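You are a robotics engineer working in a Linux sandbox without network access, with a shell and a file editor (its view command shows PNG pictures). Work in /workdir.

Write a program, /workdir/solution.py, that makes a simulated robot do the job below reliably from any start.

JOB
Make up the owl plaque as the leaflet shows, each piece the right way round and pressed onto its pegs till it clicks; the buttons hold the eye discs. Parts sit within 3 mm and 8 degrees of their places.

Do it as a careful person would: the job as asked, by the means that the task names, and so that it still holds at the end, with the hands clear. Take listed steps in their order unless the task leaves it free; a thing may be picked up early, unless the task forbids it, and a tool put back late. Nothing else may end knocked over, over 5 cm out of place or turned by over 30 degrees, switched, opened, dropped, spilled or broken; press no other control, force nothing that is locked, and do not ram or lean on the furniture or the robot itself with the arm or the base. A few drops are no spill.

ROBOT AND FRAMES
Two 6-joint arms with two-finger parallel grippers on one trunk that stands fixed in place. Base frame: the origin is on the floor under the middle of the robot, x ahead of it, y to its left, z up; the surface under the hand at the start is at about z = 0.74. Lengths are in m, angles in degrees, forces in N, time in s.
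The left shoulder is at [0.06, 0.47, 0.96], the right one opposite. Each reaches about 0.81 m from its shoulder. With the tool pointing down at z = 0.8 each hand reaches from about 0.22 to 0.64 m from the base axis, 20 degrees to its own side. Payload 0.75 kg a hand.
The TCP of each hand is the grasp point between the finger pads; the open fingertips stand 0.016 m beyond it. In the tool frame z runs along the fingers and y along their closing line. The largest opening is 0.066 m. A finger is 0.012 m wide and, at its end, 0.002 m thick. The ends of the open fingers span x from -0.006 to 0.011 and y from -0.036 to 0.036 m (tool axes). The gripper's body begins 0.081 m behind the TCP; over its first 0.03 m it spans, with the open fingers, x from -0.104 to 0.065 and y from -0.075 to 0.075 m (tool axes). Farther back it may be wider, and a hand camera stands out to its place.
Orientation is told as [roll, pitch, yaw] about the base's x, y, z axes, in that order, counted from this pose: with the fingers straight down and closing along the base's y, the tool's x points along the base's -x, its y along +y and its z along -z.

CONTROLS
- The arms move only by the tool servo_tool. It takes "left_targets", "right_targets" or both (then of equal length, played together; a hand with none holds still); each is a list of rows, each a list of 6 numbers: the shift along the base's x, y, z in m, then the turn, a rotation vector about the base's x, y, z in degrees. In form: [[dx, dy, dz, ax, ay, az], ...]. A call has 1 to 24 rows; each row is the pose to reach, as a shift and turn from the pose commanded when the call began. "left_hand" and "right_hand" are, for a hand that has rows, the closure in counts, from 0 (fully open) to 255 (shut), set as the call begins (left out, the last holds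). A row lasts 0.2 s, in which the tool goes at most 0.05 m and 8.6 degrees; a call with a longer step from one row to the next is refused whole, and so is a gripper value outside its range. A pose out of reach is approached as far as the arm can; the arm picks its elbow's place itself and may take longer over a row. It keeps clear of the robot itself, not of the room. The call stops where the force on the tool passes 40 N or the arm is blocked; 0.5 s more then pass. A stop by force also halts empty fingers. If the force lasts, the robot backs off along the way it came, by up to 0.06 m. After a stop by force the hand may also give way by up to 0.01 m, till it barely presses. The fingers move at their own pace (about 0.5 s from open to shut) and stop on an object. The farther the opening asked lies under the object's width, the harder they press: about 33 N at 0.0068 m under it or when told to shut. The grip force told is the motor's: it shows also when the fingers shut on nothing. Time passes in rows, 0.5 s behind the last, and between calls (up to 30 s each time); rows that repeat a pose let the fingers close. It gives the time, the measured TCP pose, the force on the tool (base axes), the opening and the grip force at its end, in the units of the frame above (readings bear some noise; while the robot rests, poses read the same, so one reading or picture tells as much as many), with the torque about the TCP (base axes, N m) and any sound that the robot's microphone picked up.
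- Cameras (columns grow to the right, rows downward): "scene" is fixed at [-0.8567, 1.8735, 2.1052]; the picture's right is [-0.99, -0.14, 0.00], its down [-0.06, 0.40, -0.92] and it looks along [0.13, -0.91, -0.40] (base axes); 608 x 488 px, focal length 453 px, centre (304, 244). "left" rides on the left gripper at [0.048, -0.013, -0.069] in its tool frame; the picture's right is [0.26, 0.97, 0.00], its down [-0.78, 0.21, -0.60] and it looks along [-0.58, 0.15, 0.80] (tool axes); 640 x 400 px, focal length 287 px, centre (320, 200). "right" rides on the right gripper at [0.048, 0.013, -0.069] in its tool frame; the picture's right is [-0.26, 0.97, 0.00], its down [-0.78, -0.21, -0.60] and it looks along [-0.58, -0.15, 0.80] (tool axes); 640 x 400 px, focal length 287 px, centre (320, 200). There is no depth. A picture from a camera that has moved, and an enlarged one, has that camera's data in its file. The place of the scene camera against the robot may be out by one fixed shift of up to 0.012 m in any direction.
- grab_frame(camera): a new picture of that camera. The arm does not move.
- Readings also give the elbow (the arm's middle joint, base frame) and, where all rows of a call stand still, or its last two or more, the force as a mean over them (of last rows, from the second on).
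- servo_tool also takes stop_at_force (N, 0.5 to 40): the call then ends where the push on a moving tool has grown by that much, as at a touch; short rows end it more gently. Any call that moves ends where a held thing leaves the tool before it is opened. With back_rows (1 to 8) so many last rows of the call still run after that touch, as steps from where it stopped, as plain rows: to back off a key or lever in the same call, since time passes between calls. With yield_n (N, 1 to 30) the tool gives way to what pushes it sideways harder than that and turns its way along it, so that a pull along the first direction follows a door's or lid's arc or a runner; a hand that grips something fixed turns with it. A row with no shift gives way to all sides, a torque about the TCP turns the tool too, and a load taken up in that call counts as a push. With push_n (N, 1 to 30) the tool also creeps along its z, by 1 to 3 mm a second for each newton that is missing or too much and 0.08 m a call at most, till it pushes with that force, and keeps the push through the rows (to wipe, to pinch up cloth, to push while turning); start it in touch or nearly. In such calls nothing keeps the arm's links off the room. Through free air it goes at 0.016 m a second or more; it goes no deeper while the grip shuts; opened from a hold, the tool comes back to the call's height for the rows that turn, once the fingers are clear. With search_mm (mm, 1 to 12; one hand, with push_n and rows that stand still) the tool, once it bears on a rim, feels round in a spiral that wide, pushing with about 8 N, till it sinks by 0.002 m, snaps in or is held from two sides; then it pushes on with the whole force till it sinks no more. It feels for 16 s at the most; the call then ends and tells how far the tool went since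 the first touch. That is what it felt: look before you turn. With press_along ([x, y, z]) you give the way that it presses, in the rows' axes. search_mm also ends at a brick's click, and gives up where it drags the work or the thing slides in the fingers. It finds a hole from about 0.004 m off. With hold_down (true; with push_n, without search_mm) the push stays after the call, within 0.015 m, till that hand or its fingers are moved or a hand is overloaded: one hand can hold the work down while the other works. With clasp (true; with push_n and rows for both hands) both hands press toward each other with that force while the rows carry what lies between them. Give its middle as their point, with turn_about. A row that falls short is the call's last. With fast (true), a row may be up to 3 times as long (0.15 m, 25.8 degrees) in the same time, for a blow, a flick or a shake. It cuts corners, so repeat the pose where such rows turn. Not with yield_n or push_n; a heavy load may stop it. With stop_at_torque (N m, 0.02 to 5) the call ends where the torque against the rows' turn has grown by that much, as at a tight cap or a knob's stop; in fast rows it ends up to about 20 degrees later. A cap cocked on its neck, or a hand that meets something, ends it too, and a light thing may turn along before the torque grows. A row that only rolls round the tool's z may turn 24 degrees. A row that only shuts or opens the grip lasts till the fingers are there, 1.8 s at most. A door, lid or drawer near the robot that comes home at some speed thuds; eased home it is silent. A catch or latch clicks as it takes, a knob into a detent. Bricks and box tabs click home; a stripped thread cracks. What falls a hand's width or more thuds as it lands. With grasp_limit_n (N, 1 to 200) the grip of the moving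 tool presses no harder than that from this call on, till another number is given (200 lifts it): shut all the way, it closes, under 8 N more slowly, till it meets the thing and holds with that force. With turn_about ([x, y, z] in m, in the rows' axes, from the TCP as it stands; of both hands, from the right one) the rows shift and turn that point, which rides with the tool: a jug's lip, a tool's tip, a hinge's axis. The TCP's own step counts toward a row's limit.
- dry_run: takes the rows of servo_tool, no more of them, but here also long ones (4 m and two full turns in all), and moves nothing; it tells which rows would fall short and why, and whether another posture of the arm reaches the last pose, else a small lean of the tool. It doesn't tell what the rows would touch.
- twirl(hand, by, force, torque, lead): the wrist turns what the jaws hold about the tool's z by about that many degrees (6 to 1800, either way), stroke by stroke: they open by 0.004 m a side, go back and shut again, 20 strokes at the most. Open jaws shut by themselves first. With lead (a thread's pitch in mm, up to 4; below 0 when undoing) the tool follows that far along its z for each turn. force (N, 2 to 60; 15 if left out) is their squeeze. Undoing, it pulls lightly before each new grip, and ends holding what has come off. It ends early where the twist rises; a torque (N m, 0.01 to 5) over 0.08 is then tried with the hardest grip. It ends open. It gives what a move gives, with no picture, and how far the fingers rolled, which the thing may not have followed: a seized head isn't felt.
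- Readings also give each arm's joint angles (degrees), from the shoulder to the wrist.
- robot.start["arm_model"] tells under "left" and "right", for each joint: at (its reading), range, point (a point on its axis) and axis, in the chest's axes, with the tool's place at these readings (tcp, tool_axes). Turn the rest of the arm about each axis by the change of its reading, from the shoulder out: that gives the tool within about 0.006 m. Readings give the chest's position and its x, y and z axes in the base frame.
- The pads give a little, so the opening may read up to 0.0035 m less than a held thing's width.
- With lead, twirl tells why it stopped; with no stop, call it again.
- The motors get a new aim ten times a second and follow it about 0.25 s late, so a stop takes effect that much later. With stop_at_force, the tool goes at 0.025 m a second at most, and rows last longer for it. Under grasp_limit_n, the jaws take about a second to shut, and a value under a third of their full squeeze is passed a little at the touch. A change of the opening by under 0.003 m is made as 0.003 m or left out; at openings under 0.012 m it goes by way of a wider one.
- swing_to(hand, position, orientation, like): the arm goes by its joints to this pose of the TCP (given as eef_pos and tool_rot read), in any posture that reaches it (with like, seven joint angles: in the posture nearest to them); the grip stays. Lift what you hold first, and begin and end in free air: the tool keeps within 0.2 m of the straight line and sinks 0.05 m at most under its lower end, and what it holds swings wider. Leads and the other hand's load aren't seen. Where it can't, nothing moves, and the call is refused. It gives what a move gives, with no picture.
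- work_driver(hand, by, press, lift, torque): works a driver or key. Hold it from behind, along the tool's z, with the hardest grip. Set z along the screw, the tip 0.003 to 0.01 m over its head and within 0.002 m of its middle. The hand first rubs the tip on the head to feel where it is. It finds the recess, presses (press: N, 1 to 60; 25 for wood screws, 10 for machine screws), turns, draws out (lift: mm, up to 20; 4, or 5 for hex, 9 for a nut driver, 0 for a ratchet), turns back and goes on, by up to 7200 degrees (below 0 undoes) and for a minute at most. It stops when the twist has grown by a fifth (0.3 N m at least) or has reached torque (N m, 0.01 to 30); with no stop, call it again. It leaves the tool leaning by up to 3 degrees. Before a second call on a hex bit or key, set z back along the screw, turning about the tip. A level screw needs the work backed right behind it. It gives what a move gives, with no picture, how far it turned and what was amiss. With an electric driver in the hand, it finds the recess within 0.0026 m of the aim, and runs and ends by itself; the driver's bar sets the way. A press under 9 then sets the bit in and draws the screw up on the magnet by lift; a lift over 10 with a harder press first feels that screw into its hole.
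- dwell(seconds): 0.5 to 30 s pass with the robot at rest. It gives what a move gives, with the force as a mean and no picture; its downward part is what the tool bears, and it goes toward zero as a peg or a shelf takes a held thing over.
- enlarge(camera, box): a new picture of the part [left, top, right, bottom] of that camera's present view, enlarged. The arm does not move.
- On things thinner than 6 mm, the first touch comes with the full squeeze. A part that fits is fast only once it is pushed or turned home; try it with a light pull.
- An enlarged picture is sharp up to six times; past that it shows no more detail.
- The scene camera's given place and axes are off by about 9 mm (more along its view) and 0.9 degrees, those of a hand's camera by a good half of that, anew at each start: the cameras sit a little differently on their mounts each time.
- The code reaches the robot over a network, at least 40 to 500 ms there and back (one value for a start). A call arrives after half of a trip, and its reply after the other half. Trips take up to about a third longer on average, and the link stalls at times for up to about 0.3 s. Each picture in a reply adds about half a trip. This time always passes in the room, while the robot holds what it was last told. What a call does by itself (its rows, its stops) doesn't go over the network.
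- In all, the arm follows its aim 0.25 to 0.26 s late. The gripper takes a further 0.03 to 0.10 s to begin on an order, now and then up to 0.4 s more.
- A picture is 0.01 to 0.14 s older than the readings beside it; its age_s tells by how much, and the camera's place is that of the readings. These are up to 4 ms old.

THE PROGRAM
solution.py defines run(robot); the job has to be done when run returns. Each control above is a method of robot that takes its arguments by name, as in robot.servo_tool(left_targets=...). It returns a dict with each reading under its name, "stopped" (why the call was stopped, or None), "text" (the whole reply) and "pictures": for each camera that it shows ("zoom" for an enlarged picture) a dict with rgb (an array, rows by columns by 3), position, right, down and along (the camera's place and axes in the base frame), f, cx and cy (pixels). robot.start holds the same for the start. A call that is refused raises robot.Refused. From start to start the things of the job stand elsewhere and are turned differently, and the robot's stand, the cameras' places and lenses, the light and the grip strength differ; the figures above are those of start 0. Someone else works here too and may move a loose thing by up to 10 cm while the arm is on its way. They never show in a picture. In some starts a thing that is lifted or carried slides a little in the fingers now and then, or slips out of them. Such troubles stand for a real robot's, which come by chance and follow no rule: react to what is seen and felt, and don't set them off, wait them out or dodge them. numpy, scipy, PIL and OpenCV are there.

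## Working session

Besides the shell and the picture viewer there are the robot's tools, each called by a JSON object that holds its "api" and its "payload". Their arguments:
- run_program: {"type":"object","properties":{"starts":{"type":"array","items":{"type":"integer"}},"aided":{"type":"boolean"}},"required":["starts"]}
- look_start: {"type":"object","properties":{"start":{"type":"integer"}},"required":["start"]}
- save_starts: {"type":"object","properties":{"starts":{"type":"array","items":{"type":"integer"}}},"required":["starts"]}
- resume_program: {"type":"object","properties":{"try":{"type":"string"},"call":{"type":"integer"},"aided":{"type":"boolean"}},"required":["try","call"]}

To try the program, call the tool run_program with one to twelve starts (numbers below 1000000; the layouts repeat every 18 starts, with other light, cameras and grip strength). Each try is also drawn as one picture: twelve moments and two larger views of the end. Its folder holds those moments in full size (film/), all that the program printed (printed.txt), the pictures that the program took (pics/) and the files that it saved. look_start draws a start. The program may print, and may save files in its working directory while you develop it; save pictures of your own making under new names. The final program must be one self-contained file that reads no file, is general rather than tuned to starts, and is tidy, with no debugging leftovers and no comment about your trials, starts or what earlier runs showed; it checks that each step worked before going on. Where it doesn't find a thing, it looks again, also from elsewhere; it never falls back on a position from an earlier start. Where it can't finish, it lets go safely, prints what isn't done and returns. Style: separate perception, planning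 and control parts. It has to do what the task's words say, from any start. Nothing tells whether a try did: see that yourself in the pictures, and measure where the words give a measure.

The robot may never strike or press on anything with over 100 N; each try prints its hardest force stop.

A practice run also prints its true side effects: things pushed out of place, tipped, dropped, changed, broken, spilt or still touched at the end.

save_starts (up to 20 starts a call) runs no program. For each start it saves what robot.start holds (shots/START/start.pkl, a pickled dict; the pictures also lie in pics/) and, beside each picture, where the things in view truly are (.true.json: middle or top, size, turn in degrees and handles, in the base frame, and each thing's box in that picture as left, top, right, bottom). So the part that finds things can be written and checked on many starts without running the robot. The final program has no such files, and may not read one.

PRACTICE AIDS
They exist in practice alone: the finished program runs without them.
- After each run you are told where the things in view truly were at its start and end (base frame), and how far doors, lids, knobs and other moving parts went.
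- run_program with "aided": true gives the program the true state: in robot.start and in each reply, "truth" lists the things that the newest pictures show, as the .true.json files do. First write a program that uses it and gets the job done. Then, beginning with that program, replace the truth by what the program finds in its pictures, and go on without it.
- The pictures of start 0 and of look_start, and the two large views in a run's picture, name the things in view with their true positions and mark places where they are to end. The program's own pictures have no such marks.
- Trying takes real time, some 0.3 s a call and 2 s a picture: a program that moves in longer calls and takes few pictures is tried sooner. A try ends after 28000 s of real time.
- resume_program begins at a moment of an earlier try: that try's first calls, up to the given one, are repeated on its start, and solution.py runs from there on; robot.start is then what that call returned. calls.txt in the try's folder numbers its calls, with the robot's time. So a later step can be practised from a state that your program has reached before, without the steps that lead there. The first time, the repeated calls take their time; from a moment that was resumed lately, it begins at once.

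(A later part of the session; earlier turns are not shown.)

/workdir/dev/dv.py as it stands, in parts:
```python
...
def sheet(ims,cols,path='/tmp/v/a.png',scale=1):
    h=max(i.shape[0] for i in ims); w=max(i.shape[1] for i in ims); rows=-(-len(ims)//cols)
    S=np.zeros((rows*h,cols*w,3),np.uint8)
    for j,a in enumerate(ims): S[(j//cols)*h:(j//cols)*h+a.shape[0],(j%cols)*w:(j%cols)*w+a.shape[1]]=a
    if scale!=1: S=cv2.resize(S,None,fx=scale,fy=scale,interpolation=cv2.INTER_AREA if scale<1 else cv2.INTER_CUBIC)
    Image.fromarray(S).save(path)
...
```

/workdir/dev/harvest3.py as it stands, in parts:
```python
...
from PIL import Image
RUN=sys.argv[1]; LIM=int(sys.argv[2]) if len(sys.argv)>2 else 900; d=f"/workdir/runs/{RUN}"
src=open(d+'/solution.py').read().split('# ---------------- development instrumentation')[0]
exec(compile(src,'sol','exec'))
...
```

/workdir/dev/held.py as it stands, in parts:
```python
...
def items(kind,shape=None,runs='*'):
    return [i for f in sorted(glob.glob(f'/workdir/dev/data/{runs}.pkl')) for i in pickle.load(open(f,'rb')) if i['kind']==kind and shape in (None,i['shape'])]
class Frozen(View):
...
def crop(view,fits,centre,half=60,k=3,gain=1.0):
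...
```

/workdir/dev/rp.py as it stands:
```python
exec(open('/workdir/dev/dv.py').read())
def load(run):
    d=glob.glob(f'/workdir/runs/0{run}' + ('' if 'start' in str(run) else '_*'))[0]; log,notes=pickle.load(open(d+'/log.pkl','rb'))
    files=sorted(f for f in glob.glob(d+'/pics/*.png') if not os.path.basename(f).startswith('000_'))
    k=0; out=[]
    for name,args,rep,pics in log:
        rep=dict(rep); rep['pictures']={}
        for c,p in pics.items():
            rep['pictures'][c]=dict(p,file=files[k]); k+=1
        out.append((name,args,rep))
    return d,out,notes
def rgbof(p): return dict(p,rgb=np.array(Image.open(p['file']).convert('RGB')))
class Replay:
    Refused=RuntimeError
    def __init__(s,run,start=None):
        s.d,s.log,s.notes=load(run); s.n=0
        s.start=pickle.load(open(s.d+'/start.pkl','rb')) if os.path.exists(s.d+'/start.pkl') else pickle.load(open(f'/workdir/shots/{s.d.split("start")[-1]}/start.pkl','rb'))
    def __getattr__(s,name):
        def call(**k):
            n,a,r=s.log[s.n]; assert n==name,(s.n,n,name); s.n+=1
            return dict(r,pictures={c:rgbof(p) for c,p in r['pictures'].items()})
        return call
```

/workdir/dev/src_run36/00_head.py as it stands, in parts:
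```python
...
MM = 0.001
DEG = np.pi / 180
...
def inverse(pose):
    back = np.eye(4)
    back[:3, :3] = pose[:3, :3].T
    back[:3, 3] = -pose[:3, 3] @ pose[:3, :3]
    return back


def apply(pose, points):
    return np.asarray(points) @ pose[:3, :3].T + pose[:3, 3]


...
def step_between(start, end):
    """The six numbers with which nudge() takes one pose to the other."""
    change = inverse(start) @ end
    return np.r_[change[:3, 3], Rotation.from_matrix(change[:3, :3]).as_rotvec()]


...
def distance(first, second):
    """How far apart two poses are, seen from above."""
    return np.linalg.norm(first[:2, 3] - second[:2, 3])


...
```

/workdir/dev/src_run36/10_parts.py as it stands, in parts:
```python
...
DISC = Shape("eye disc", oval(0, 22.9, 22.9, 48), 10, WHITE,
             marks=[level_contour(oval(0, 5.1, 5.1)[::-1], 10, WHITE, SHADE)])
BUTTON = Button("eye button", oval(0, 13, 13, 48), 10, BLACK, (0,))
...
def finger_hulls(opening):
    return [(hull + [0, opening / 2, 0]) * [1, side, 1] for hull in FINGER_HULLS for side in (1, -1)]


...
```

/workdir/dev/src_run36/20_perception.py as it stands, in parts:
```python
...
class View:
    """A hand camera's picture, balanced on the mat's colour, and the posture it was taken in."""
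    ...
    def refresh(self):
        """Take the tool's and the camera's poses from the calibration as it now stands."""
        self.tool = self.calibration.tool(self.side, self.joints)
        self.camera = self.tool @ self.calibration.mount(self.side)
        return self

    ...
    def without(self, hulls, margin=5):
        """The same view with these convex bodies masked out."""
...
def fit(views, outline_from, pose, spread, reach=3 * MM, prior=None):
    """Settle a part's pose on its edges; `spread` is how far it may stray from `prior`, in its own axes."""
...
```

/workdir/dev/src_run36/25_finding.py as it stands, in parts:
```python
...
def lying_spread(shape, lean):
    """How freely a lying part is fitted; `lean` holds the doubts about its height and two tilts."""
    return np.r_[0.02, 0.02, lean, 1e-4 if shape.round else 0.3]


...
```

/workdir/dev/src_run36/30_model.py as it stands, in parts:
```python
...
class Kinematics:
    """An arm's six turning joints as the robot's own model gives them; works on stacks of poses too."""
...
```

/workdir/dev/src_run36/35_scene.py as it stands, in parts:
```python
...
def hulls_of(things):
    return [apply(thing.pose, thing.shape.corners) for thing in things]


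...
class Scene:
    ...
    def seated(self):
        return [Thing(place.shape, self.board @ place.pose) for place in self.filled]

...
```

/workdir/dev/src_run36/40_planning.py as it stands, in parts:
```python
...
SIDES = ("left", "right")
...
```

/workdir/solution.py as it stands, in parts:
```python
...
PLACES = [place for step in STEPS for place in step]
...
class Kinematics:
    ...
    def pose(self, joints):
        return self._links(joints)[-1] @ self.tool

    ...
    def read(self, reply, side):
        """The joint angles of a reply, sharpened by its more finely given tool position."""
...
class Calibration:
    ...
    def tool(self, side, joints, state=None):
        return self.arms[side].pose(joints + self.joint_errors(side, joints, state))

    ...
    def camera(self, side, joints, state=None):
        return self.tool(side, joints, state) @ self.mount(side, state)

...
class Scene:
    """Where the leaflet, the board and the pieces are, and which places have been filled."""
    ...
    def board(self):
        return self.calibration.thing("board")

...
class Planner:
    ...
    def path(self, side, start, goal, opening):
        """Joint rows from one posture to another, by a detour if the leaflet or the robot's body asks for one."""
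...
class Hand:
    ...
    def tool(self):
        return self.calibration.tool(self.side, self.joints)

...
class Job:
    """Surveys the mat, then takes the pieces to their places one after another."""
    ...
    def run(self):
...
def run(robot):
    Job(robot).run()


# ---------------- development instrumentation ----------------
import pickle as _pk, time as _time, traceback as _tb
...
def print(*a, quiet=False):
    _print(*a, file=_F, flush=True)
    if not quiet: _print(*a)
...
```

View /tmp/v/a.png

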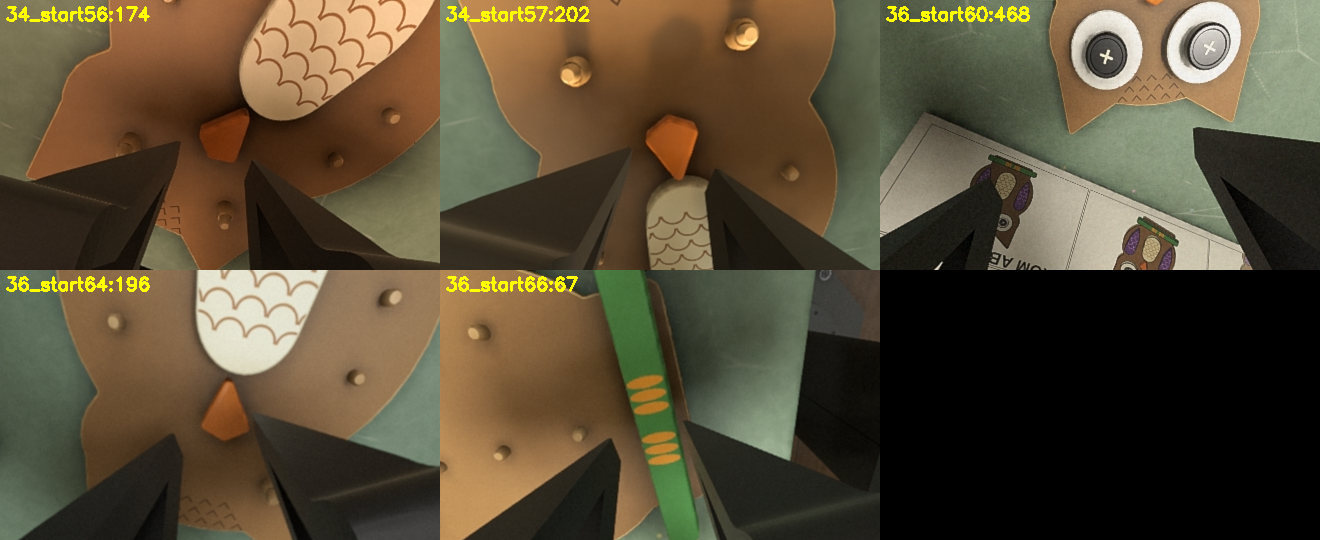

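```bash
cd /workdir && sed -i "s|files=sorted(f for f in glob.glob(d+'/pics/\*.png') if not os.path.basename(f).startswith('000_'))|files=sorted((f for f in glob.glob(d+'/pics/*.png') if not os.path.basename(f).startswith('000_')),key=lambda f:int(os.path.basename(f).split('_')[0]))|" dev/rp.py && cat > dev/harvest4.py <<'E'
# replays a logged run with the code it ran with and freezes the views given to see_seated
import sys, glob, pickle, os, copy, numpy as np
from PIL import Image
RUN=sys.argv[1]; d=f"/workdir/runs/{RUN}"; LIMIT=int(sys.argv[2]) if len(sys.argv)>2 else 900
src=open(d+'/solution.py').read().split('# ---------------- development instrumentation')[0]
exec(compile(src,'sol','exec'))
log=pickle.load(open(d+'/log.pkl','rb'))[0]
files=iter(sorted((f for f in glob.glob(d+'/pics/*.png') if not os.path.basename(f).startswith('000_')),key=lambda f:int(os.path.basename(f).split('_')[0])))
class Enough(Exception): pass
class R:
    Refused=RuntimeError; start=pickle.load(open(d+'/start.pkl','rb')); n=0; file=None
    def __getattr__(s,name):
        def call(**k):
            if s.n>LIMIT: raise Enough
            n,a,r,pics=log[s.n]; assert n==name,(s.n,n,name); s.n+=1
            out={}
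            for c,p in pics.items():
                s.file=next(files); out[c]=dict(p,rgb=np.array(Image.open(s.file).convert('RGB')))
            return dict(r,pictures=out)
        return call
r=R(); items=[]
def freeze(v):
    v.refresh(); return dict(file=r.file,n=r.n,run=RUN,side=v.side,tool=v.tool.copy(),camera=v.camera.copy(),focal=v.focal,centre=v.centre,mat=v.mat,hidden=np.packbits(v.hidden))
old=Scene.see_seated
def see_seated(s,v,place):
    res=old(s,v,place)
    items.append(dict(freeze(v),kind='seated',place=PLACES.index(place),filled=[PLACES.index(p) for p in s.filled],board=s.board.copy(),res=res))
    return res
Scene.see_seated=see_seated
old2=Scene.see_board
def see_board(s,v):
    res=old2(s,v)
    if res: items.append(dict(freeze(v),kind='board',filled=[PLACES.index(p) for p in s.filled],board=s.board.copy(),held=s.held and (s.held.shape.name,s.held.pose.copy())))
    return res
Scene.see_board=see_board
try: Job(r).run()
except Exception as e: print('ended',repr(e))
pickle.dump(items,open(f'/workdir/dev/data/q{RUN}.pkl','wb')); print(RUN,len(items),r.n,len(log))
E
cat dev/held.py | head -20; cat dev/src/20_perception.py; (for r in 036_start60 034_start56 036_start64 036_start61 036_start63 034_start58 034_start3; do python dev/harvest4.py $r 700; done > /tmp/h1.txt 2>&1 &) ; (for r in 036_start66 034_start57 036_start54 036_start62 036_start65 034_start55 034_start59 034_start7; do python dev/harvest4.py $r 700; done > /tmp/h2.txt 2>&1 &)
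```

```text
exec(open('/workdir/dev/dv.py').read())
SH={s.name:s for s in PIECES}
def items(kind,shape=None,runs='*'):
    return [i for f in sorted(glob.glob(f'/workdir/dev/data/{runs}.pkl')) for i in pickle.load(open(f,'rb')) if i['kind']==kind and shape in (None,i['shape'])]
class Frozen(View):
    def __init__(s,it):
        s.side,s.tool,s.camera,s.focal,s.centre,s.mat=(it[k] for k in ('side','tool','camera','focal','centre','mat'))
        s.raw=np.array(Image.open(it['file']).convert('RGB'))
        s.image=(cv2.GaussianBlur(np.float32(s.raw),(0,0),0.6)+8)/s.mat
        s.hidden=np.unpackbits(it['hidden']).reshape(400,640)
    def refresh(s): return s
def crop(view,fits,centre,half=60,k=3,gain=1.0):
    im=np.clip((view.raw/255.)**.6*255*gain,0,255).astype(np.uint8)
    im[cv2.morphologyEx(view.hidden,cv2.MORPH_GRADIENT,np.ones((2,2)))>0]=(0,0,255)
    c=np.int32(view.project(centre[None])[0]); c=np.clip(c,half,[640-half,400-half]); o=c-half
    im=cv2.resize(im[o[1]:o[1]+2*half,o[0]:o[0]+2*half],None,fx=k,fy=k,interpolation=cv2.INTER_CUBIC)
    for f in fits:
        if len(f.edges.points)==0: continue
        w=f.edges.weights/max(f.edges.weights.max(),1e-9)
        for p,a in zip(view.project(apply(f.pose,f.edges.points))-o,w):
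# ======================================================================================
# Perception
# ======================================================================================

def colour_of(rgb):
    logs = np.log(np.maximum(rgb, 0.01))
    red, green, blue = np.moveaxis(logs, -1, 0)
    return np.stack([logs.mean(axis=-1), red - blue, green - (red + blue) / 2], axis=-1)


def unlikeness(colours, mean, spread):
    return np.linalg.norm((colours - np.float32(mean)) / np.float32(spread), axis=-1)


def sample(image, pixels):
    pixels = np.float32(pixels) - 0.5
    return cv2.remap(image, pixels[..., 0], pixels[..., 1], cv2.INTER_LINEAR,
                     borderMode=cv2.BORDER_REPLICATE)


class View:
    """A hand camera's picture, balanced on the mat's colour, and the posture it was taken in."""

    def __init__(self, picture, side, joints, calibration, last_mat):
        self.side, self.joints, self.calibration = side, joints, calibration
        self.refresh()
        self.focal, self.centre = picture["f"], np.array([picture["cx"], picture["cy"]])
        rgb = cv2.GaussianBlur(np.float32(picture["rgb"]), (0, 0), 0.6) + 8
        light, warmth, green = np.moveaxis(colour_of(cv2.blur(rgb, (5, 5))[::3, ::3]), -1, 0)
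        on_mat = (green > 0.09) & (green < 0.3) & (np.abs(warmth) < 0.45) & (light > 3.9)
        if on_mat.mean() > 0.02:
            self.mat = np.median(rgb[::3, ::3][on_mat], axis=0)
        else:
            self.mat = last_mat
        # A burnt-out patch has lost its tint; a warm white suits all the pale parts.
        rgb[np.all(picture["rgb"] > [249, 249, 220], axis=-1)] *= np.float32([1.07, 1, 0.93])
        self.image = rgb / self.mat
        self.hidden = np.zeros(rgb.shape[:2], np.uint8)

    def refresh(self):
        """Take the tool's and the camera's poses from the calibration as it now stands."""
        self.tool = self.calibration.tool(self.side, self.joints)
        self.camera = self.tool @ self.calibration.mount(self.side)
        return self

    def project(self, points, camera=None):
        local = apply(inverse(self.camera if camera is None else camera), points)
        return self.centre + self.focal * local[..., :2] / np.maximum(local[..., 2:], 5 * MM)

    def without(self, hulls, margin=5):
        """The same view with these convex bodies masked out."""
        other = copy.copy(self.refresh())
        other.hidden = self.hidden.copy()
        for hull in hulls:
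            if apply(inverse(self.camera), hull)[:, 2].min() > 0:
                corners = cv2.convexHull(np.int32(self.project(hull)))
                cv2.fillConvexPoly(other.hidden, corners, 1)
                cv2.polylines(other.hidden, [corners], True, 1, 2 * margin + 1)
        return other

    def shows(self, pixels, border=3):
        height, width = self.hidden.shape
        inside = np.all((pixels > border) & (pixels < [width - border, height - border]), axis=-1)
        column, row = np.moveaxis(np.int32(pixels * inside[..., None]), -1, 0)
        return inside & (self.hidden[row, column] == 0)

    def from_above(self, colour, grid, z):
        """Per grid point at height z: 1 where the colour is seen, -1 where not, 0 where unknown."""
        pixels = self.project(np.dstack([grid, np.full(grid.shape[:2], z)]))
        colours = colour_of(sample(cv2.blur(self.image, (2, 2), anchor=(0, 0)), pixels - 0.5))
        return np.float32(np.clip(2.8 - unlikeness(colours, *colour), -1, 1) * self.shows(pixels))


# Edges found in a picture: the part's points, the pixels and normals that they belong on, and weights.
Edges = namedtuple("Edges", "points pixels normals weights")
# A fitted pose, its edges in the first view, the share of them in sight and the share of those that agree.
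Fit = namedtuple("Fit", "pose edges seen agreement")


def edge_scores(profile, outline, gap):
    """How much each step of each profile, less `gap` steps at its ends, looks like the edge sought."""
    smooth = ndimage.gaussian_filter1d(profile, 1.2, axis=1)
    red, green, blue = np.moveaxis(ndimage.gaussian_filter1d(profile, 1.4, axis=1, order=1), -1, 0)
    fade, kind = -(red + green + blue) / 3, outline.kind[:, None]
    tint = np.sqrt((0.3 * fade) ** 2 + (red - blue) ** 2 + (2 * green - red - blue) ** 2)
    slope = np.choose(kind, [tint, fade, tint, -2 * np.gradient(fade, axis=1), 2 * np.abs(fade)])
    colours = colour_of(smooth)
    unlike = unlikeness(colours, outline.mean[:, None], outline.spread[:, None])
    inner, outer = np.s_[:, :-2 * gap], np.s_[:, 2 * gap:]
    light = colours[..., 0]
    drop, dip = light[inner] - light[outer], np.minimum(light[inner], light[outer]) - light[:, gap:-gap]
    strange = (unlike[outer] - unlike[inner]) / 2.5
    change = np.choose(kind, [strange, drop / 0.25, strange, dip / 0.15, np.abs(drop) / 0.15])
    sharpness = np.tanh(np.maximum(slope / smooth.mean(axis=-1), 0)[:, gap:-gap] / 0.03)
    return sharpness * np.clip(change, 0, 1) * np.exp(-(unlike[inner] / 4) ** 2), slope


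def trace(view, outline, pose, reach):
    """Look across each visible point of a contour for its edge, up to `reach` pixels away."""
    outline = chosen(outline, view.shows(view.project(apply(pose, outline.points))))
    world = apply(pose, outline.points)
    if len(world) == 0:
        return Edges(world, np.zeros((0, 2)), np.zeros((0, 2)), np.zeros(0))
    pixels = view.project(world)
    along, out = (view.project(world + 0.1 * MM * way @ pose[:3, :3].T) - pixels
                  for way in (outline.along, outline.outward))
    along /= np.linalg.norm(along, axis=1, keepdims=True) + 1e-12
    normals = along[:, ::-1] * [1, -1]
    normals *= np.where(np.sum(normals * out, axis=1) < 0, -1, 1)[:, None]

    gap = 5
    offsets = np.arange(-2 * reach - gap, 2 * reach + gap + 1) / 2
    line = pixels[:, None] + offsets[:, None] * normals[:, None]
    profile = sum(sample(view.image, line + side * along[:, None]) for side in (-1, 0, 1)) / 3
    score, slope = edge_scores(profile, outline, gap)
    before, middle, after = (slope[:, gap + k:len(offsets) - gap + k] for k in (-1, 0, 1))
    score *= (middle >= before) & (middle > after) & view.shows(line[:, gap:-gap])
    best = np.argmax(score * np.exp(-(offsets[gap:-gap] / reach) ** 2), axis=1)
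    pick = np.arange(len(best)), best
    bend = np.minimum(before[pick] - 2 * middle[pick] + after[pick], -1e-9)
    where = offsets[gap + best] + np.clip((before[pick] - after[pick]) / (2 * bend), -0.5, 0.5) / 2
    edges = Edges(outline.points, pixels + where[:, None] * normals, normals, np.minimum(score[pick] / 0.4, 1))
    # A print shows only on one face, a groove or a crease only in the right light: missing, they count as unseen.
    return chosen(edges, (outline.kind < PRINT) | (edges.weights > 0.4))


def misses(view, edges, pose, camera=None):
    """By how many pixels the edges lie outside those of the part at this pose."""
    return np.sum((edges.pixels - view.project(apply(pose, edges.points), camera)) * edges.normals, axis=1)


def fit(views, outline_from, pose, spread, reach=3 * MM, prior=None):
    """Settle a part's pose on its edges; `spread` is how far it may stray from `prior`, in its own axes."""
    prior, spread = pose if prior is None else prior, np.array(spread)
    scale = np.mean([view.focal / np.linalg.norm(pose[:3, 3] - view.camera[:3, 3]) for view in views])
    noise = np.hypot(0.4, 0.15 * MM * scale)
    trust = 0.25 / noise ** 2

    def all_misses(at):
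        return np.concatenate([misses(view, edges, at) for view, edges in zip(views, traces)])

    pixels, reaches = reach * scale, [2, 2]
    while pixels > 2.5:
        reaches.insert(-2, int(np.ceil(pixels)))
        pixels *= 0.6
    for pixels in reaches:
        outlines = [outline_from(apply(inverse(pose), view.camera[:3, 3])) for view in views]
        traces = [trace(view, outline, pose, pixels) for view, outline in zip(views, outlines)]
        strengths = np.concatenate([edges.weights for edges in traces])
        for width in max(pixels / 2, noise), max(pixels / 3, noise), max(pixels / 4, noise):
            error = all_misses(pose)
            slopes = np.stack([(error - all_misses(nudge(pose, 1e-6 * axis))) / 1e-6 for axis in np.eye(6)], axis=1)
            weights = strengths / (1 + (error / width / 1.5) ** 2) ** 2 * trust
            normal = slopes.T @ (weights[:, None] * slopes) + np.diag(spread ** -2)
            pose = nudge(pose, np.linalg.solve(normal, slopes.T @ (weights * error)
                                               + step_between(pose, prior) / spread ** 2))
    agreeing = strengths * np.exp(-(all_misses(pose) / (2.5 * noise)) ** 4)
    first = traces[0]._replace(weights=agreeing[:len(traces[0].weights)] * trust)
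    return Fit(pose, first, len(agreeing) / sum(len(outline.points) for outline in outlines),
               agreeing.sum() / max(len(agreeing), 8))


def grid_around(centre, half_size, cell):
    return np.dstack(np.meshgrid(*(np.arange(c - h, c + h, cell)
                                   for c, h in zip(centre, np.broadcast_to(half_size, 2)))))


def stencil(outline, yaw, cell, band):
    """Weights that answer to a band inside a turned outline against a band outside it."""
    half = int((np.linalg.norm(outline, axis=1).max() + band) / cell) + 2
    corners = apply(flat(0, 0, yaw, 0), at_height(outline, 0))[:, :2] / cell + half
    mask = np.zeros((2 * half + 1,) * 2, np.uint8)
    cv2.fillPoly(mask, [np.int32(np.round(corners * 16))], 1, shift=4)
    inside, outside = (m & (cv2.distanceTransform(np.uint8(m), cv2.DIST_L2, 3) <= band / cell)
                       for m in (mask == 1, mask == 0))
    return np.float32(inside / inside.sum() - outside / outside.sum()) / 2


def search(view, shape, centre, half_size, z=TABLE_Z, count=3):
    """Rough poses of a shape lying flat at height z near `centre`, the likeliest first."""
    cell = np.clip(shape.radius / 25, 1.2 * MM, 3 * MM)
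    grid = grid_around(centre, np.add(half_size, shape.radius), cell)
    evidence = view.from_above(shape.colour, grid, z + shape.height / 2)
    if np.sum(evidence > 0.5) * cell ** 2 < 0.2 * cv2.contourArea(np.float32(shape.outline)):
        return []
    yaws = [0] if shape.round else np.arange(0, 360, 5 if shape is BOARD else 10) * DEG
    band = np.clip(shape.radius / 6, 5 * MM, 12 * MM)
    scores = np.stack([cv2.filter2D(evidence, -1, stencil(shape.outline, yaw, cell, band),
                                    borderType=cv2.BORDER_CONSTANT) for yaw in yaws])
    poses = []
    for _ in range(count):
        turn, row, column = np.unravel_index(np.argmax(scores), scores.shape)
        if scores[turn, row, column] < 0.2:
            break
        poses.append(flat(*grid[row, column], yaws[turn], z))
        alike = np.abs(wrap(np.array(yaws) - yaws[turn])) < 40 * DEG
        near = np.linalg.norm(grid - grid[row, column], axis=-1) < max(shape.radius * 0.6, 12 * MM)
        scores[alike[:, None, None] & near] = 0
    return poses
```

```bash
cd /workdir && sleep 500; cat /tmp/h1.txt /tmp/h2.txt; for r in 034_start56:174 034_start57:202 036_start64:196 036_start66:67; do f=runs/${r%:*}/log.txt; n=$(grep -n "^\[${r#*:}\] seated" $f | cut -d: -f1); echo "## $r"; sed -n "$((n-5)),$((n+22))p" $f | grep -v "grip \|bear\|stock\|board True.*tipz [0-9][0-9][0-9]" | cut -c1-150; done
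```

```text
ended AssertionError((430, 'grab_frame', 'servo_tool'))
036_start60 43 430 1385
Trying again: the beak is not at its place.
Trying again: the wing does not go onto its pegs.
The owl plaque is made up.
034_start56 79 632 632
Trying again: the beak is not at its place.
Trying again: the eye button is not seen where it was.
The owl plaque is made up.
036_start64 67 532 532
The owl plaque is made up.
036_start61 51 489 489
The owl plaque is made up.
036_start63 53 406 406
The owl plaque is made up.
034_start58 46 434 434
The owl plaque is made up.
034_start3 53 434 434
Trying again: the perch is not at its place.
ended AssertionError((426, 'grab_frame', 'servo_tool'))
036_start66 53 426 559
ended AssertionError((51, 'grab_frame', 'servo_tool'))
034_start57 10 51 502
Trying again: the wing does not go onto its pegs.
The owl plaque is made up.
036_start54 74 554 554
ended AssertionError((385, 'grab_frame', 'servo_tool'))
036_start62 44 385 497
The owl plaque is made up.
036_start65 57 505 505
ended AssertionError((310, 'grab_frame', 'servo_tool'))
034_start55 31 310 434
The owl plaque is made up.
034_start59 62 465 465
Trying again: the wing does not go onto its pegs.
The owl plaque is made up.
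034_start7 61 535 535
## 034_start56:174
[162] board True (0.3459 -0.0171 0.7400 yaw 169.4 tilt 0.0) seen 0.34 agr 0.98 tipz 23.8
[171] sink to 3.8 off [-1.13  1.43 -3.78  0.27  0.22 -0.05] F [ 0.3  0.4 12.8]
[171] THREADED beak bias [-1.46  1.27  1.8   0.23  0.27  0.05]
[174] board True (0.3467 -0.0184 0.7400 yaw 169.4 tilt 0.0) seen 0.41 agr 0.93 tipz 45.2
[174] seated beak False
Trying again: the beak is not at its place.
[183] board True (0.3466 -0.0181 0.7400 yaw 169.3 tilt 0.0) seen 0.50 agr 0.94 tipz 84.0
[188] board True (0.3471 -0.0183 0.7400 yaw 169.3 tilt 0.0) seen 0.36 agr 0.91 tipz 62.6
[188] fallen [('eye disc', '(0.4595 0.2574 0.7400 yaw -0.0 tilt 0.0)'), ('eye button', '(0.5346 -0.0557 0.7400 yaw 0.0 tilt 0.0)'), ('wing', '(0.3427 
[188] === MOVE beak right tilt 0 rock 0.0 cost 0.03  clock None
[194] piece beak (0.3197 -0.0150 0.7503 yaw 169.3 tilt 2.2)  [[-0.68, -0.73]] seen 1.00 agr 0.95 tipz 47.3
[198] piece beak (0.3197 -0.0150 0.7503 yaw 169.5 tilt 2.2)  [[-0.86, -0.86]] seen 1.00 agr 0.89 tipz 23.9
[202] piece beak (0.3199 -0.0148 0.7503 yaw 169.6 tilt 2.2)  [[-0.86, -0.93]] seen 1.00 agr 0.97 tipz 13.7
[206] held True [ 0.39  0.36 -0.1  -0.04 -0.24 -1.17] 
[206] board True (0.3472 -0.0194 0.7400 yaw 169.4 tilt 0.0) seen 0.35 agr 0.96 tipz 51.6
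[208] held True [ 0.48 -0.05 -0.07  0.03 -0.17 -1.79] 
[208] board True (0.3472 -0.0198 0.7400 yaw 169.5 tilt 0.0) seen 0.31 agr 0.94 tipz 29.8
[214] sink to 10.5 off [ -1.01  -0.6  -10.55  -0.1    0.01   0.06] F [-3.  -6.7 10.8]
[217] held True [ 0.41 -0.08 -0.04  0.   -0.33 -1.09] 
[217] board True (0.3473 -0.0202 0.7400 yaw 169.5 tilt 0.0) seen 0.30 agr 0.95 tipz 25.0
## 034_start57:202
[192] board True (0.3734 0.0074 0.7400 yaw -1.6 tilt 0.0) seen 0.26 agr 0.88 tipz 31.7
[199] sink to 3.8 off [-0.75  0.45 -3.77  0.16  0.09  0.09] F [-0.9  2.8  7.3]
[199] THREADED beak bias [ 0.79 -0.49  1.78 -0.15 -0.1  -0.09]
[202] board True (0.3727 0.0068 0.7400 yaw -1.6 tilt 0.0) seen 0.31 agr 0.83 tipz 47.3
[202] seated beak False
Trying again: the beak is not at its place.
[212] board True (0.3735 0.0075 0.7400 yaw -1.6 tilt 0.0) seen 0.46 agr 0.89 tipz 83.2
[217] board True (0.3734 0.0070 0.7400 yaw -1.6 tilt 0.0) seen 0.49 agr 0.90 tipz 59.9
[217] fallen [('eye disc', '(0.2874 -0.2744 0.7400 yaw 0.0 tilt 0.0)'), ('wing', '(0.4616 0.2858 0.7400 yaw -153.0 tilt 0.0)'), ('eye button', '(0.533
[217] === MOVE beak left tilt -8 rock 0.0 cost 0.44  clock None
[220] piece beak (0.3990 0.0066 0.7502 yaw -1.2 tilt 3.8)  [[-0.34, -0.4]] seen 1.00 agr 0.90 tipz 62.4
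[222] piece beak (0.3990 0.0065 0.7502 yaw -1.6 tilt 3.8)  [[-0.36, -0.43]] seen 1.00 agr 0.89 tipz 30.3
[224] piece beak (0.3991 0.0063 0.7502 yaw -1.5 tilt 3.8)  [[-0.35, -0.45]] seen 1.00 agr 0.87 tipz 13.9
[228] held False [0. 0. 0. 0. 0. 0.] slid
Trying again: the beak does not sit in the fingers as it should.
[232] held True [-0.52  0.13  0.05 -0.05 -0.2  -0.35] 
[232] board True (0.3705 0.0069 0.7400 yaw -1.7 tilt 0.0) seen 0.24 agr 0.94 tipz 54.2
[236] sink to 2.0 off [ 0.38 -0.43 -1.95 -0.13 -0.12 -0.06] F [-6.8  7.1  5.8]
[238] === MOVE beak left tilt 16 rock 0.0 cost 0.90  clock 330.6
## 036_start64:196
[186] board True (0.3970 -0.1210 0.7400 yaw 0.6 tilt 0.0) seen 0.28 agr 0.98 tipz 25.1
[193] sink to 5.9 off [-1.18 -2.09 -5.91 -0.42  0.52 -0.16] F [ 3.8  3.8 12.6]
[193] THREADED beak bias [ 1.36  2.18  3.83  0.41 -0.53  0.16]
[196] board True (0.3993 -0.1200 0.7400 yaw 0.5 tilt 0.0) seen 0.37 agr 0.93 tipz 48.0
[196] seated beak False
Trying again: the beak is not at its place.
[205] board True (0.3994 -0.1194 0.7400 yaw 0.4 tilt 0.0) seen 0.44 agr 0.94 tipz 85.2
[210] board True (0.3997 -0.1195 0.7400 yaw 0.4 tilt 0.0) seen 0.50 agr 0.95 tipz 62.2
[210] fallen [('eye disc', '(0.4537 0.0731 0.7400 yaw -0.0 tilt 0.0)'), ('wing', '(0.5881 0.1508 0.7400 yaw -127.3 tilt 0.0)'), ('wing', '(0.2937 -0.2
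[210] === MOVE beak right tilt 0 rock 0.0 cost 0.18  clock None
[213] piece beak (0.4270 -0.1212 0.7489 yaw 10.1 tilt 6.3)  [[-0.24, -0.31]] seen 1.00 agr 0.99 tipz 58.7
[215] piece beak (0.4273 -0.1210 0.7489 yaw 10.4 tilt 6.3)  [[-0.56, -0.6]] seen 1.00 agr 0.96 tipz 25.0
[217] piece beak (0.4273 -0.1210 0.7489 yaw 10.7 tilt 6.3)  [[-0.73, -0.73]] seen 1.00 agr 0.91 tipz 12.7
[221] held True [-0.5   0.14  0.07  0.76  0.36  1.05] 
[221] board True (0.4003 -0.1205 0.7400 yaw 0.2 tilt 0.0) seen 0.45 agr 0.97 tipz 52.5
[223] held True [-0.33 -0.1   0.02  0.79  0.6   1.18] 
[223] board True (0.4001 -0.1206 0.7400 yaw 0.2 tilt 0.0) seen 0.35 agr 0.95 tipz 28.2
[231] sink to 2.6 off [-1.37 -0.94 -2.58 -0.33  0.43 -0.22] F [3.5 2.8 7.7]
[231] THREADED beak bias [ 1.53  1.03  0.53  0.33 -0.43  0.22]
## 036_start66:67
[57] board True (0.3568 -0.0965 0.7400 yaw 9.0 tilt 0.0) seen 0.20 agr 0.95 tipz 24.8
[64] sink to 5.9 off [-0.97 -0.85 -5.93 -0.23  0.17  0.45] F [-2.3 -4.1 15.6]
[64] THREADED perch bias [ 1.13  0.75  3.91  0.2  -0.21 -0.45]
[67] board True (0.3571 -0.0955 0.7400 yaw 9.3 tilt 0.0) seen 0.50 agr 0.76 tipz 49.6
[67] seated perch False
Trying again: the perch is not at its place.
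[76] board True (0.3572 -0.0953 0.7400 yaw 9.3 tilt 0.0) seen 0.39 agr 0.77 tipz 85.3
[79] board True (0.3574 -0.0954 0.7400 yaw 9.3 tilt 0.0) seen 0.52 agr 0.86 tipz 98.9
[81] board True (0.3570 -0.0958 0.7400 yaw 9.2 tilt 0.0) seen 0.86 agr 0.87 tipz 64.1
[81] fallen [('wing', '(0.4947 -0.3565 0.7400 yaw -58.0 tilt 0.0)'), ('beak', '(0.5097 0.0468 0.7400 yaw 102.1 tilt 0.0)'), ('belly', '(0.3511 0.1193 
[81] === MOVE perch right tilt 0 rock 0.0 cost 0.02  clock None
[84] piece perch (0.2699 -0.1099 0.7529 yaw -82.0 tilt 3.7)  [[-0.44, -0.51], [-0.76, -0.77]] seen 0.76 agr 0.88 tipz 62.2
[86] piece perch (0.2701 -0.1097 0.7529 yaw -82.1 tilt 3.7)  [[-0.41, -0.54], [-0.63, -0.68]] seen 0.75 agr 0.86 tipz 29.9
[91] piece perch (0.2703 -0.1093 0.7530 yaw -82.1 tilt 3.7)  [[-0.32, -0.48], [-0.54, -0.6]] seen 0.77 agr 0.84 tipz 15.6
[95] held True [-0.99  0.09  0.4  -1.05  0.2  -1.12] 
[95] board True (0.3569 -0.0958 0.7400 yaw 9.2 tilt 0.0) seen 0.32 agr 1.00 tipz 49.8
[97] held True [-1.01  0.1   0.47 -1.26  0.2  -1.08] 
[97] board True (0.3569 -0.0959 0.7400 yaw 9.2 tilt 0.0) seen 0.19 agr 0.91 tipz 24.9
[104] sink to 2.6 off [-0.38 -0.76 -2.61 -0.16  0.06  0.04] F [-0.1 -0.9  7.5]
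[104] THREADED perch bias [ 0.52  0.74  0.6   0.15 -0.08 -0.04]
```

```bash
cd /workdir && cat > dev/seat.py <<'E'
exec(open('/workdir/dev/held.py').read())
def seats(kind='seated'): return [i for f in sorted(glob.glob('/workdir/dev/data/q*.pkl')) for i in pickle.load(open(f,'rb')) if i['kind']==kind]
class FScene(Scene):
    board=None
    def __init__(s,it): s.board=it['board']; s.filled=[PLACES[i] for i in it['filled']]; s.loose=[]; s.held=None
E
cat > /tmp/t4.py <<'E'
exec(open('/workdir/dev/seat.py').read())
U=np.array([MM,MM,MM,DEG,DEG,DEG]); ims=[]
for it in seats():
    v=Frozen(it); sc=FScene(it); place=PLACES[it['place']]; seat=sc.board@place.pose
    clear=v.without(hulls_of(t for t in sc.seated() if t.shape is not DISC),margin=0)
    f=fit([clear],place.shape.seen_from,seat,lying_spread(place.shape,[2*MM,2*DEG,2*DEG]))
    st=step_between(seat,f.pose)/U
    if not it['res'] or f.agreement<0.8 or abs(st[2])>2.5 or abs(st[5])>3.5:
        print(it['run'],it['n'],place.shape.name,it['res'],f'seen {f.seen:.2f} agr {f.agreement:.2f}',st)
        if not it['res'] or f.agreement<0.7: ims.append(crop(clear,[f],seat[:3,3]))
print(len(seats()))
d=glob.glob('/workdir/runs/036_start60/pics/468_*.png')[0]; im=np.array(Image.open(d).convert('RGB')); ims.append(cv2.resize(im[60:240,230:410],None,fx=2,fy=2,interpolation=cv2.INTER_CUBIC))
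sheet(ims,4)
E
python /tmp/t4.py
```

```text
034_start3 165 beak True seen 0.93 agr 0.90 [1.71 0.   3.54 0.01 1.   0.57]
034_start55 73 perch True seen 0.71 agr 0.74 [0.24 0.11 1.56 0.98 0.45 0.11]
034_start56 89 perch True seen 0.77 agr 0.91 [-0.98  0.07  3.05 -1.19  1.42 -0.22]
034_start56 174 beak False seen 1.00 agr 0.89 [-0.99 -1.42  4.64  1.88 -1.67 -0.02]
034_start56 242 beak True seen 0.89 agr 0.96 [ 1.57  0.22  3.15 -0.46  1.15  1.58]
034_start56 431 wing True seen 1.00 agr 0.79 [ 0.16  0.5   1.22  0.84 -0.24 -0.02]
034_start58 159 beak True seen 1.00 agr 0.94 [-1.08  0.46  3.68  0.27 -2.1   0.09]
034_start59 217 beak True seen 1.00 agr 0.97 [ 0.11 -0.53  2.7   0.38 -0.89 -0.29]
034_start7 187 beak True seen 1.00 agr 0.90 [-0.33 -0.46  3.25 -0.18 -1.12  0.53]
036_start60 154 beak True seen 1.00 agr 0.76 [ 0.45 -0.02  1.83 -0.37 -1.47 -0.75]
036_start61 199 beak True seen 1.00 agr 0.97 [ 0.09 -0.23  3.38 -0.26 -1.17 -1.21]
036_start62 161 belly True seen 0.93 agr 0.75 [ 0.16 -0.11  1.81 -0.17 -0.47 -0.09]
036_start63 169 beak True seen 0.93 agr 0.90 [ 1.75  0.04  3.55 -0.59  1.09  0.42]
036_start63 250 wing True seen 1.00 agr 0.88 [ 0.94 -0.2   3.1  -2.31 -0.58  1.7 ]
036_start63 394 eye button True seen 0.84 agr 0.67 [ 0.14 -0.12  0.89 -0.04 -0.27 -0.  ]
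036_start64 50 perch True seen 0.70 agr 0.73 [-0.01 -0.42  0.63 -0.2  -0.21  0.48]
036_start64 196 beak False seen 1.00 agr 0.96 [-0.43 -0.64  3.5  -0.03 -1.29  7.84]
036_start64 234 beak True seen 1.00 agr 1.00 [-0.43  0.62  3.06 -1.35 -1.01  2.72]
036_start65 205 beak True seen 1.00 agr 0.95 [ 0.39 -0.33  3.02  0.6  -0.61  0.06]
036_start65 494 eye button True seen 0.99 agr 0.79 [ 0.09 -0.47  0.9  -0.22 -0.03  0.  ]
036_start66 67 perch False seen 0.77 agr 0.90 [-0.41 -1.4   4.61 -0.3  -2.9  -1.33]
036_start66 231 beak True seen 1.00 agr 0.87 [-0.43 -0.01  3.33 -0.1  -1.4  -0.49]
116Traceback (most recent call last):
  File "/tmp/t4.py", line 12, in <module>
    d=glob.glob('/workdir/runs/036_start60/pics/468_*.png')[0]; im=np.array(Image.open(d).convert('RGB')); ims.append(cv2.resize(im[60:240,230:410],None,fx=2,fy=2,interpolation=cv2.INTER_CUBIC))
      ~~~~~~~~~~~~~~~~~~~~~~~~~~~~~~~~~~~~~~~~~~~~~~~~~~~~~^^^
IndexError: list index out of range
```

View /tmp/v/a.png

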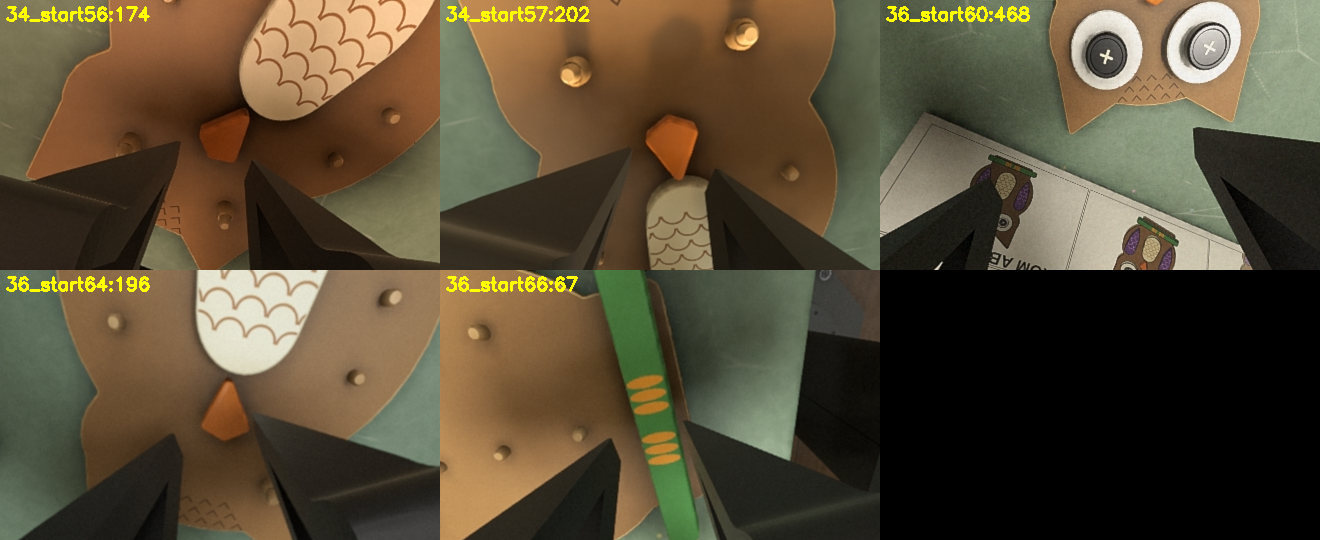

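```bash
cd /workdir && sed -i "s|^d=glob.glob.*|exec(open('/workdir/dev/rp.py').read())\nfor run,n in ('36_start60',468),('30_start12',521):\n    d,log,notes=load(run); im=rgbof(next(iter(log[n-1][2]['pictures'].values())))['rgb']; ims.append(cv2.resize(im[60:240,230:410],None,fx=2,fy=2,interpolation=cv2.INTER_CUBIC))|" /tmp/t4.py && python /tmp/t4.py | tail -1
```

```text
116
```

View /tmp/v/a.png

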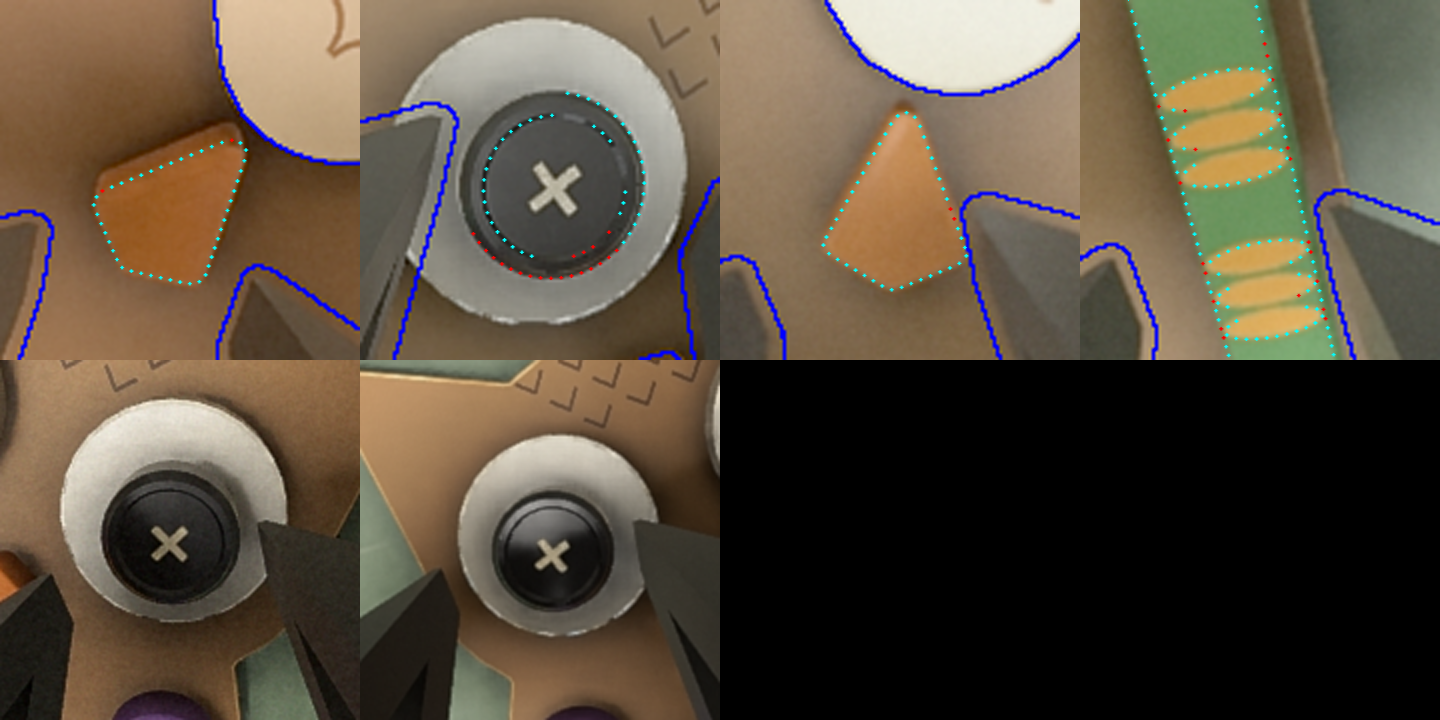

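```bash
cd /workdir && cat > dev/harvest5.py <<'E'
# inspections rebuilt from the notes (camera and board fit), no replay needed
exec(open('/workdir/dev/rp.py').read()); import re
out=[]
for d in sorted(glob.glob('/workdir/runs/03[046789]_*')+glob.glob('/workdir/runs/04*')):
    run=os.path.basename(d)[1:]
    if not os.path.exists(d+'/log.pkl'): continue
    d,log,notes=load(run); start=pickle.load(open(d+'/start.pkl','rb')); arms={s:Kinematics(start,s) for s in SIDES}
    for m in re.finditer(r'^\[(\d+)\] seated (.*) (True|False)',open(d+'/log.txt').read(),re.M):
        n=int(m[1]); note=[x for x in notes if x[0]==n and x[1]=='board']
        if not note: continue
        _,_,cam,f=note[-1]; side,p=next(iter(log[n-1][2]['pictures'].items())); board=f[0]
        tool=cam@inverse(arms[side].mount); opening=next(l[2][side+'_gripper_width'] for l in log[:n-1][::-1] if side+'_gripper_width' in l[2])
        class C:
            tool=staticmethod(lambda s,j:tool); mount=staticmethod(lambda s:arms[side].mount)
        v=View(rgbof(p),side,None,C,np.float32([140,152,130])); v=v.without([apply(tool,h) for h in finger_hulls(opening)],margin=5)
        cand=[i for i,pl in enumerate(PLACES) if pl.shape.name==m[2]]
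        k=min(cand,key=lambda i:distance(board@PLACES[i].pose,tool))
        filled=[i for i in range(min(cand))]
        out.append(dict(file=p['file'],n=n,run=run,side=side,tool=tool,camera=cam,focal=v.focal,centre=v.centre,mat=v.mat,hidden=np.packbits(v.hidden),kind='seated',place=k,filled=filled,board=board,res=m[3]=='True'))
pickle.dump(out,open('/workdir/dev/data/seats.pkl','wb')); print(len(out))
E
python dev/harvest5.py; cat > /tmp/t4.py <<'E'
exec(open('/workdir/dev/seat.py').read())
U=np.array([MM,MM,MM,DEG,DEG,DEG]); ims=[]; R={}
for it in pickle.load(open('/workdir/dev/data/seats.pkl','rb')):
    v=Frozen(it); sc=FScene(it); place=PLACES[it['place']]; seat=sc.board@place.pose
    clear=v.without(hulls_of(t for t in sc.seated() if t.shape is not DISC),margin=0)
    f=fit([clear],place.shape.seen_from,seat,lying_spread(place.shape,[2*MM,2*DEG,2*DEG]))
    st=step_between(seat,f.pose)/U; R.setdefault(place.shape.name,[]).append(np.r_[f.agreement,st])
    if place.shape is BUTTON and (not it['res'] or f.agreement<0.8):
        print(it['run'],it['n'],place.shape.name,it['res'],f'seen {f.seen:.2f} agr {f.agreement:.2f}',st)
        ims.append(crop(clear,[f],seat[:3,3],k=2))
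for k,a in R.items(): a=np.array(a); print(k,len(a),'mean',a.mean(0),'sd',a.std(0),'min agr %.2f'%a[:,0].min(),'max z %.1f'%a[:,3].max())
sheet(ims,5)
E
python /tmp/t4.py
```

```text
189
30_start12 521 eye button False seen 0.90 agr 0.51 [-0.06  0.09  4.41  0.37  0.96 -0.  ]
36_start60 468 eye button False seen 0.77 agr 0.49 [-0.06 -0.07  1.25 -0.17  0.07  0.  ]
36_start63 394 eye button True seen 0.75 agr 0.64 [ 0.14 -0.13  0.96 -0.01 -0.27 -0.  ]
36_start65 494 eye button True seen 0.99 agr 0.79 [ 0.12 -0.44  0.88 -0.22 -0.03  0.  ]
perch 24 mean [ 0.84  0.01 -0.29  1.48 -0.47  0.09 -0.02] sd [0.06 0.39 0.39 0.88 0.6  0.73 0.33] min agr 0.73 max z 4.7
belly 23 mean [ 0.95 -0.18 -0.01  1.45 -0.15 -0.95  0.06] sd [0.06 0.27 0.2  0.21 0.79 0.45 0.3 ] min agr 0.71 max z 2.3
beak 24 mean [ 0.9   0.32 -0.06  2.85 -0.03 -0.46  0.17] sd [0.09 0.78 0.47 1.02 0.57 0.97 1.92] min agr 0.59 max z 5.3
wing 43 mean [ 0.94  0.21 -0.01  0.84  0.03 -0.05 -0.06] sd [0.04 0.55 0.23 0.66 0.64 0.89 0.55] min agr 0.80 max z 3.3
eye disc 42 mean [ 0.95  0.18  0.11  1.05 -0.   -0.29 -0.  ] sd [0.04 0.55 0.39 0.34 0.52 0.81 0.  ] min agr 0.75 max z 2.0
eye button 33 mean [ 0.92  0.16  0.12  1.03 -0.11  0.1  -0.  ] sd [0.13 0.43 0.39 0.72 0.35 0.32 0.  ] min agr 0.49 max z 4.4
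```

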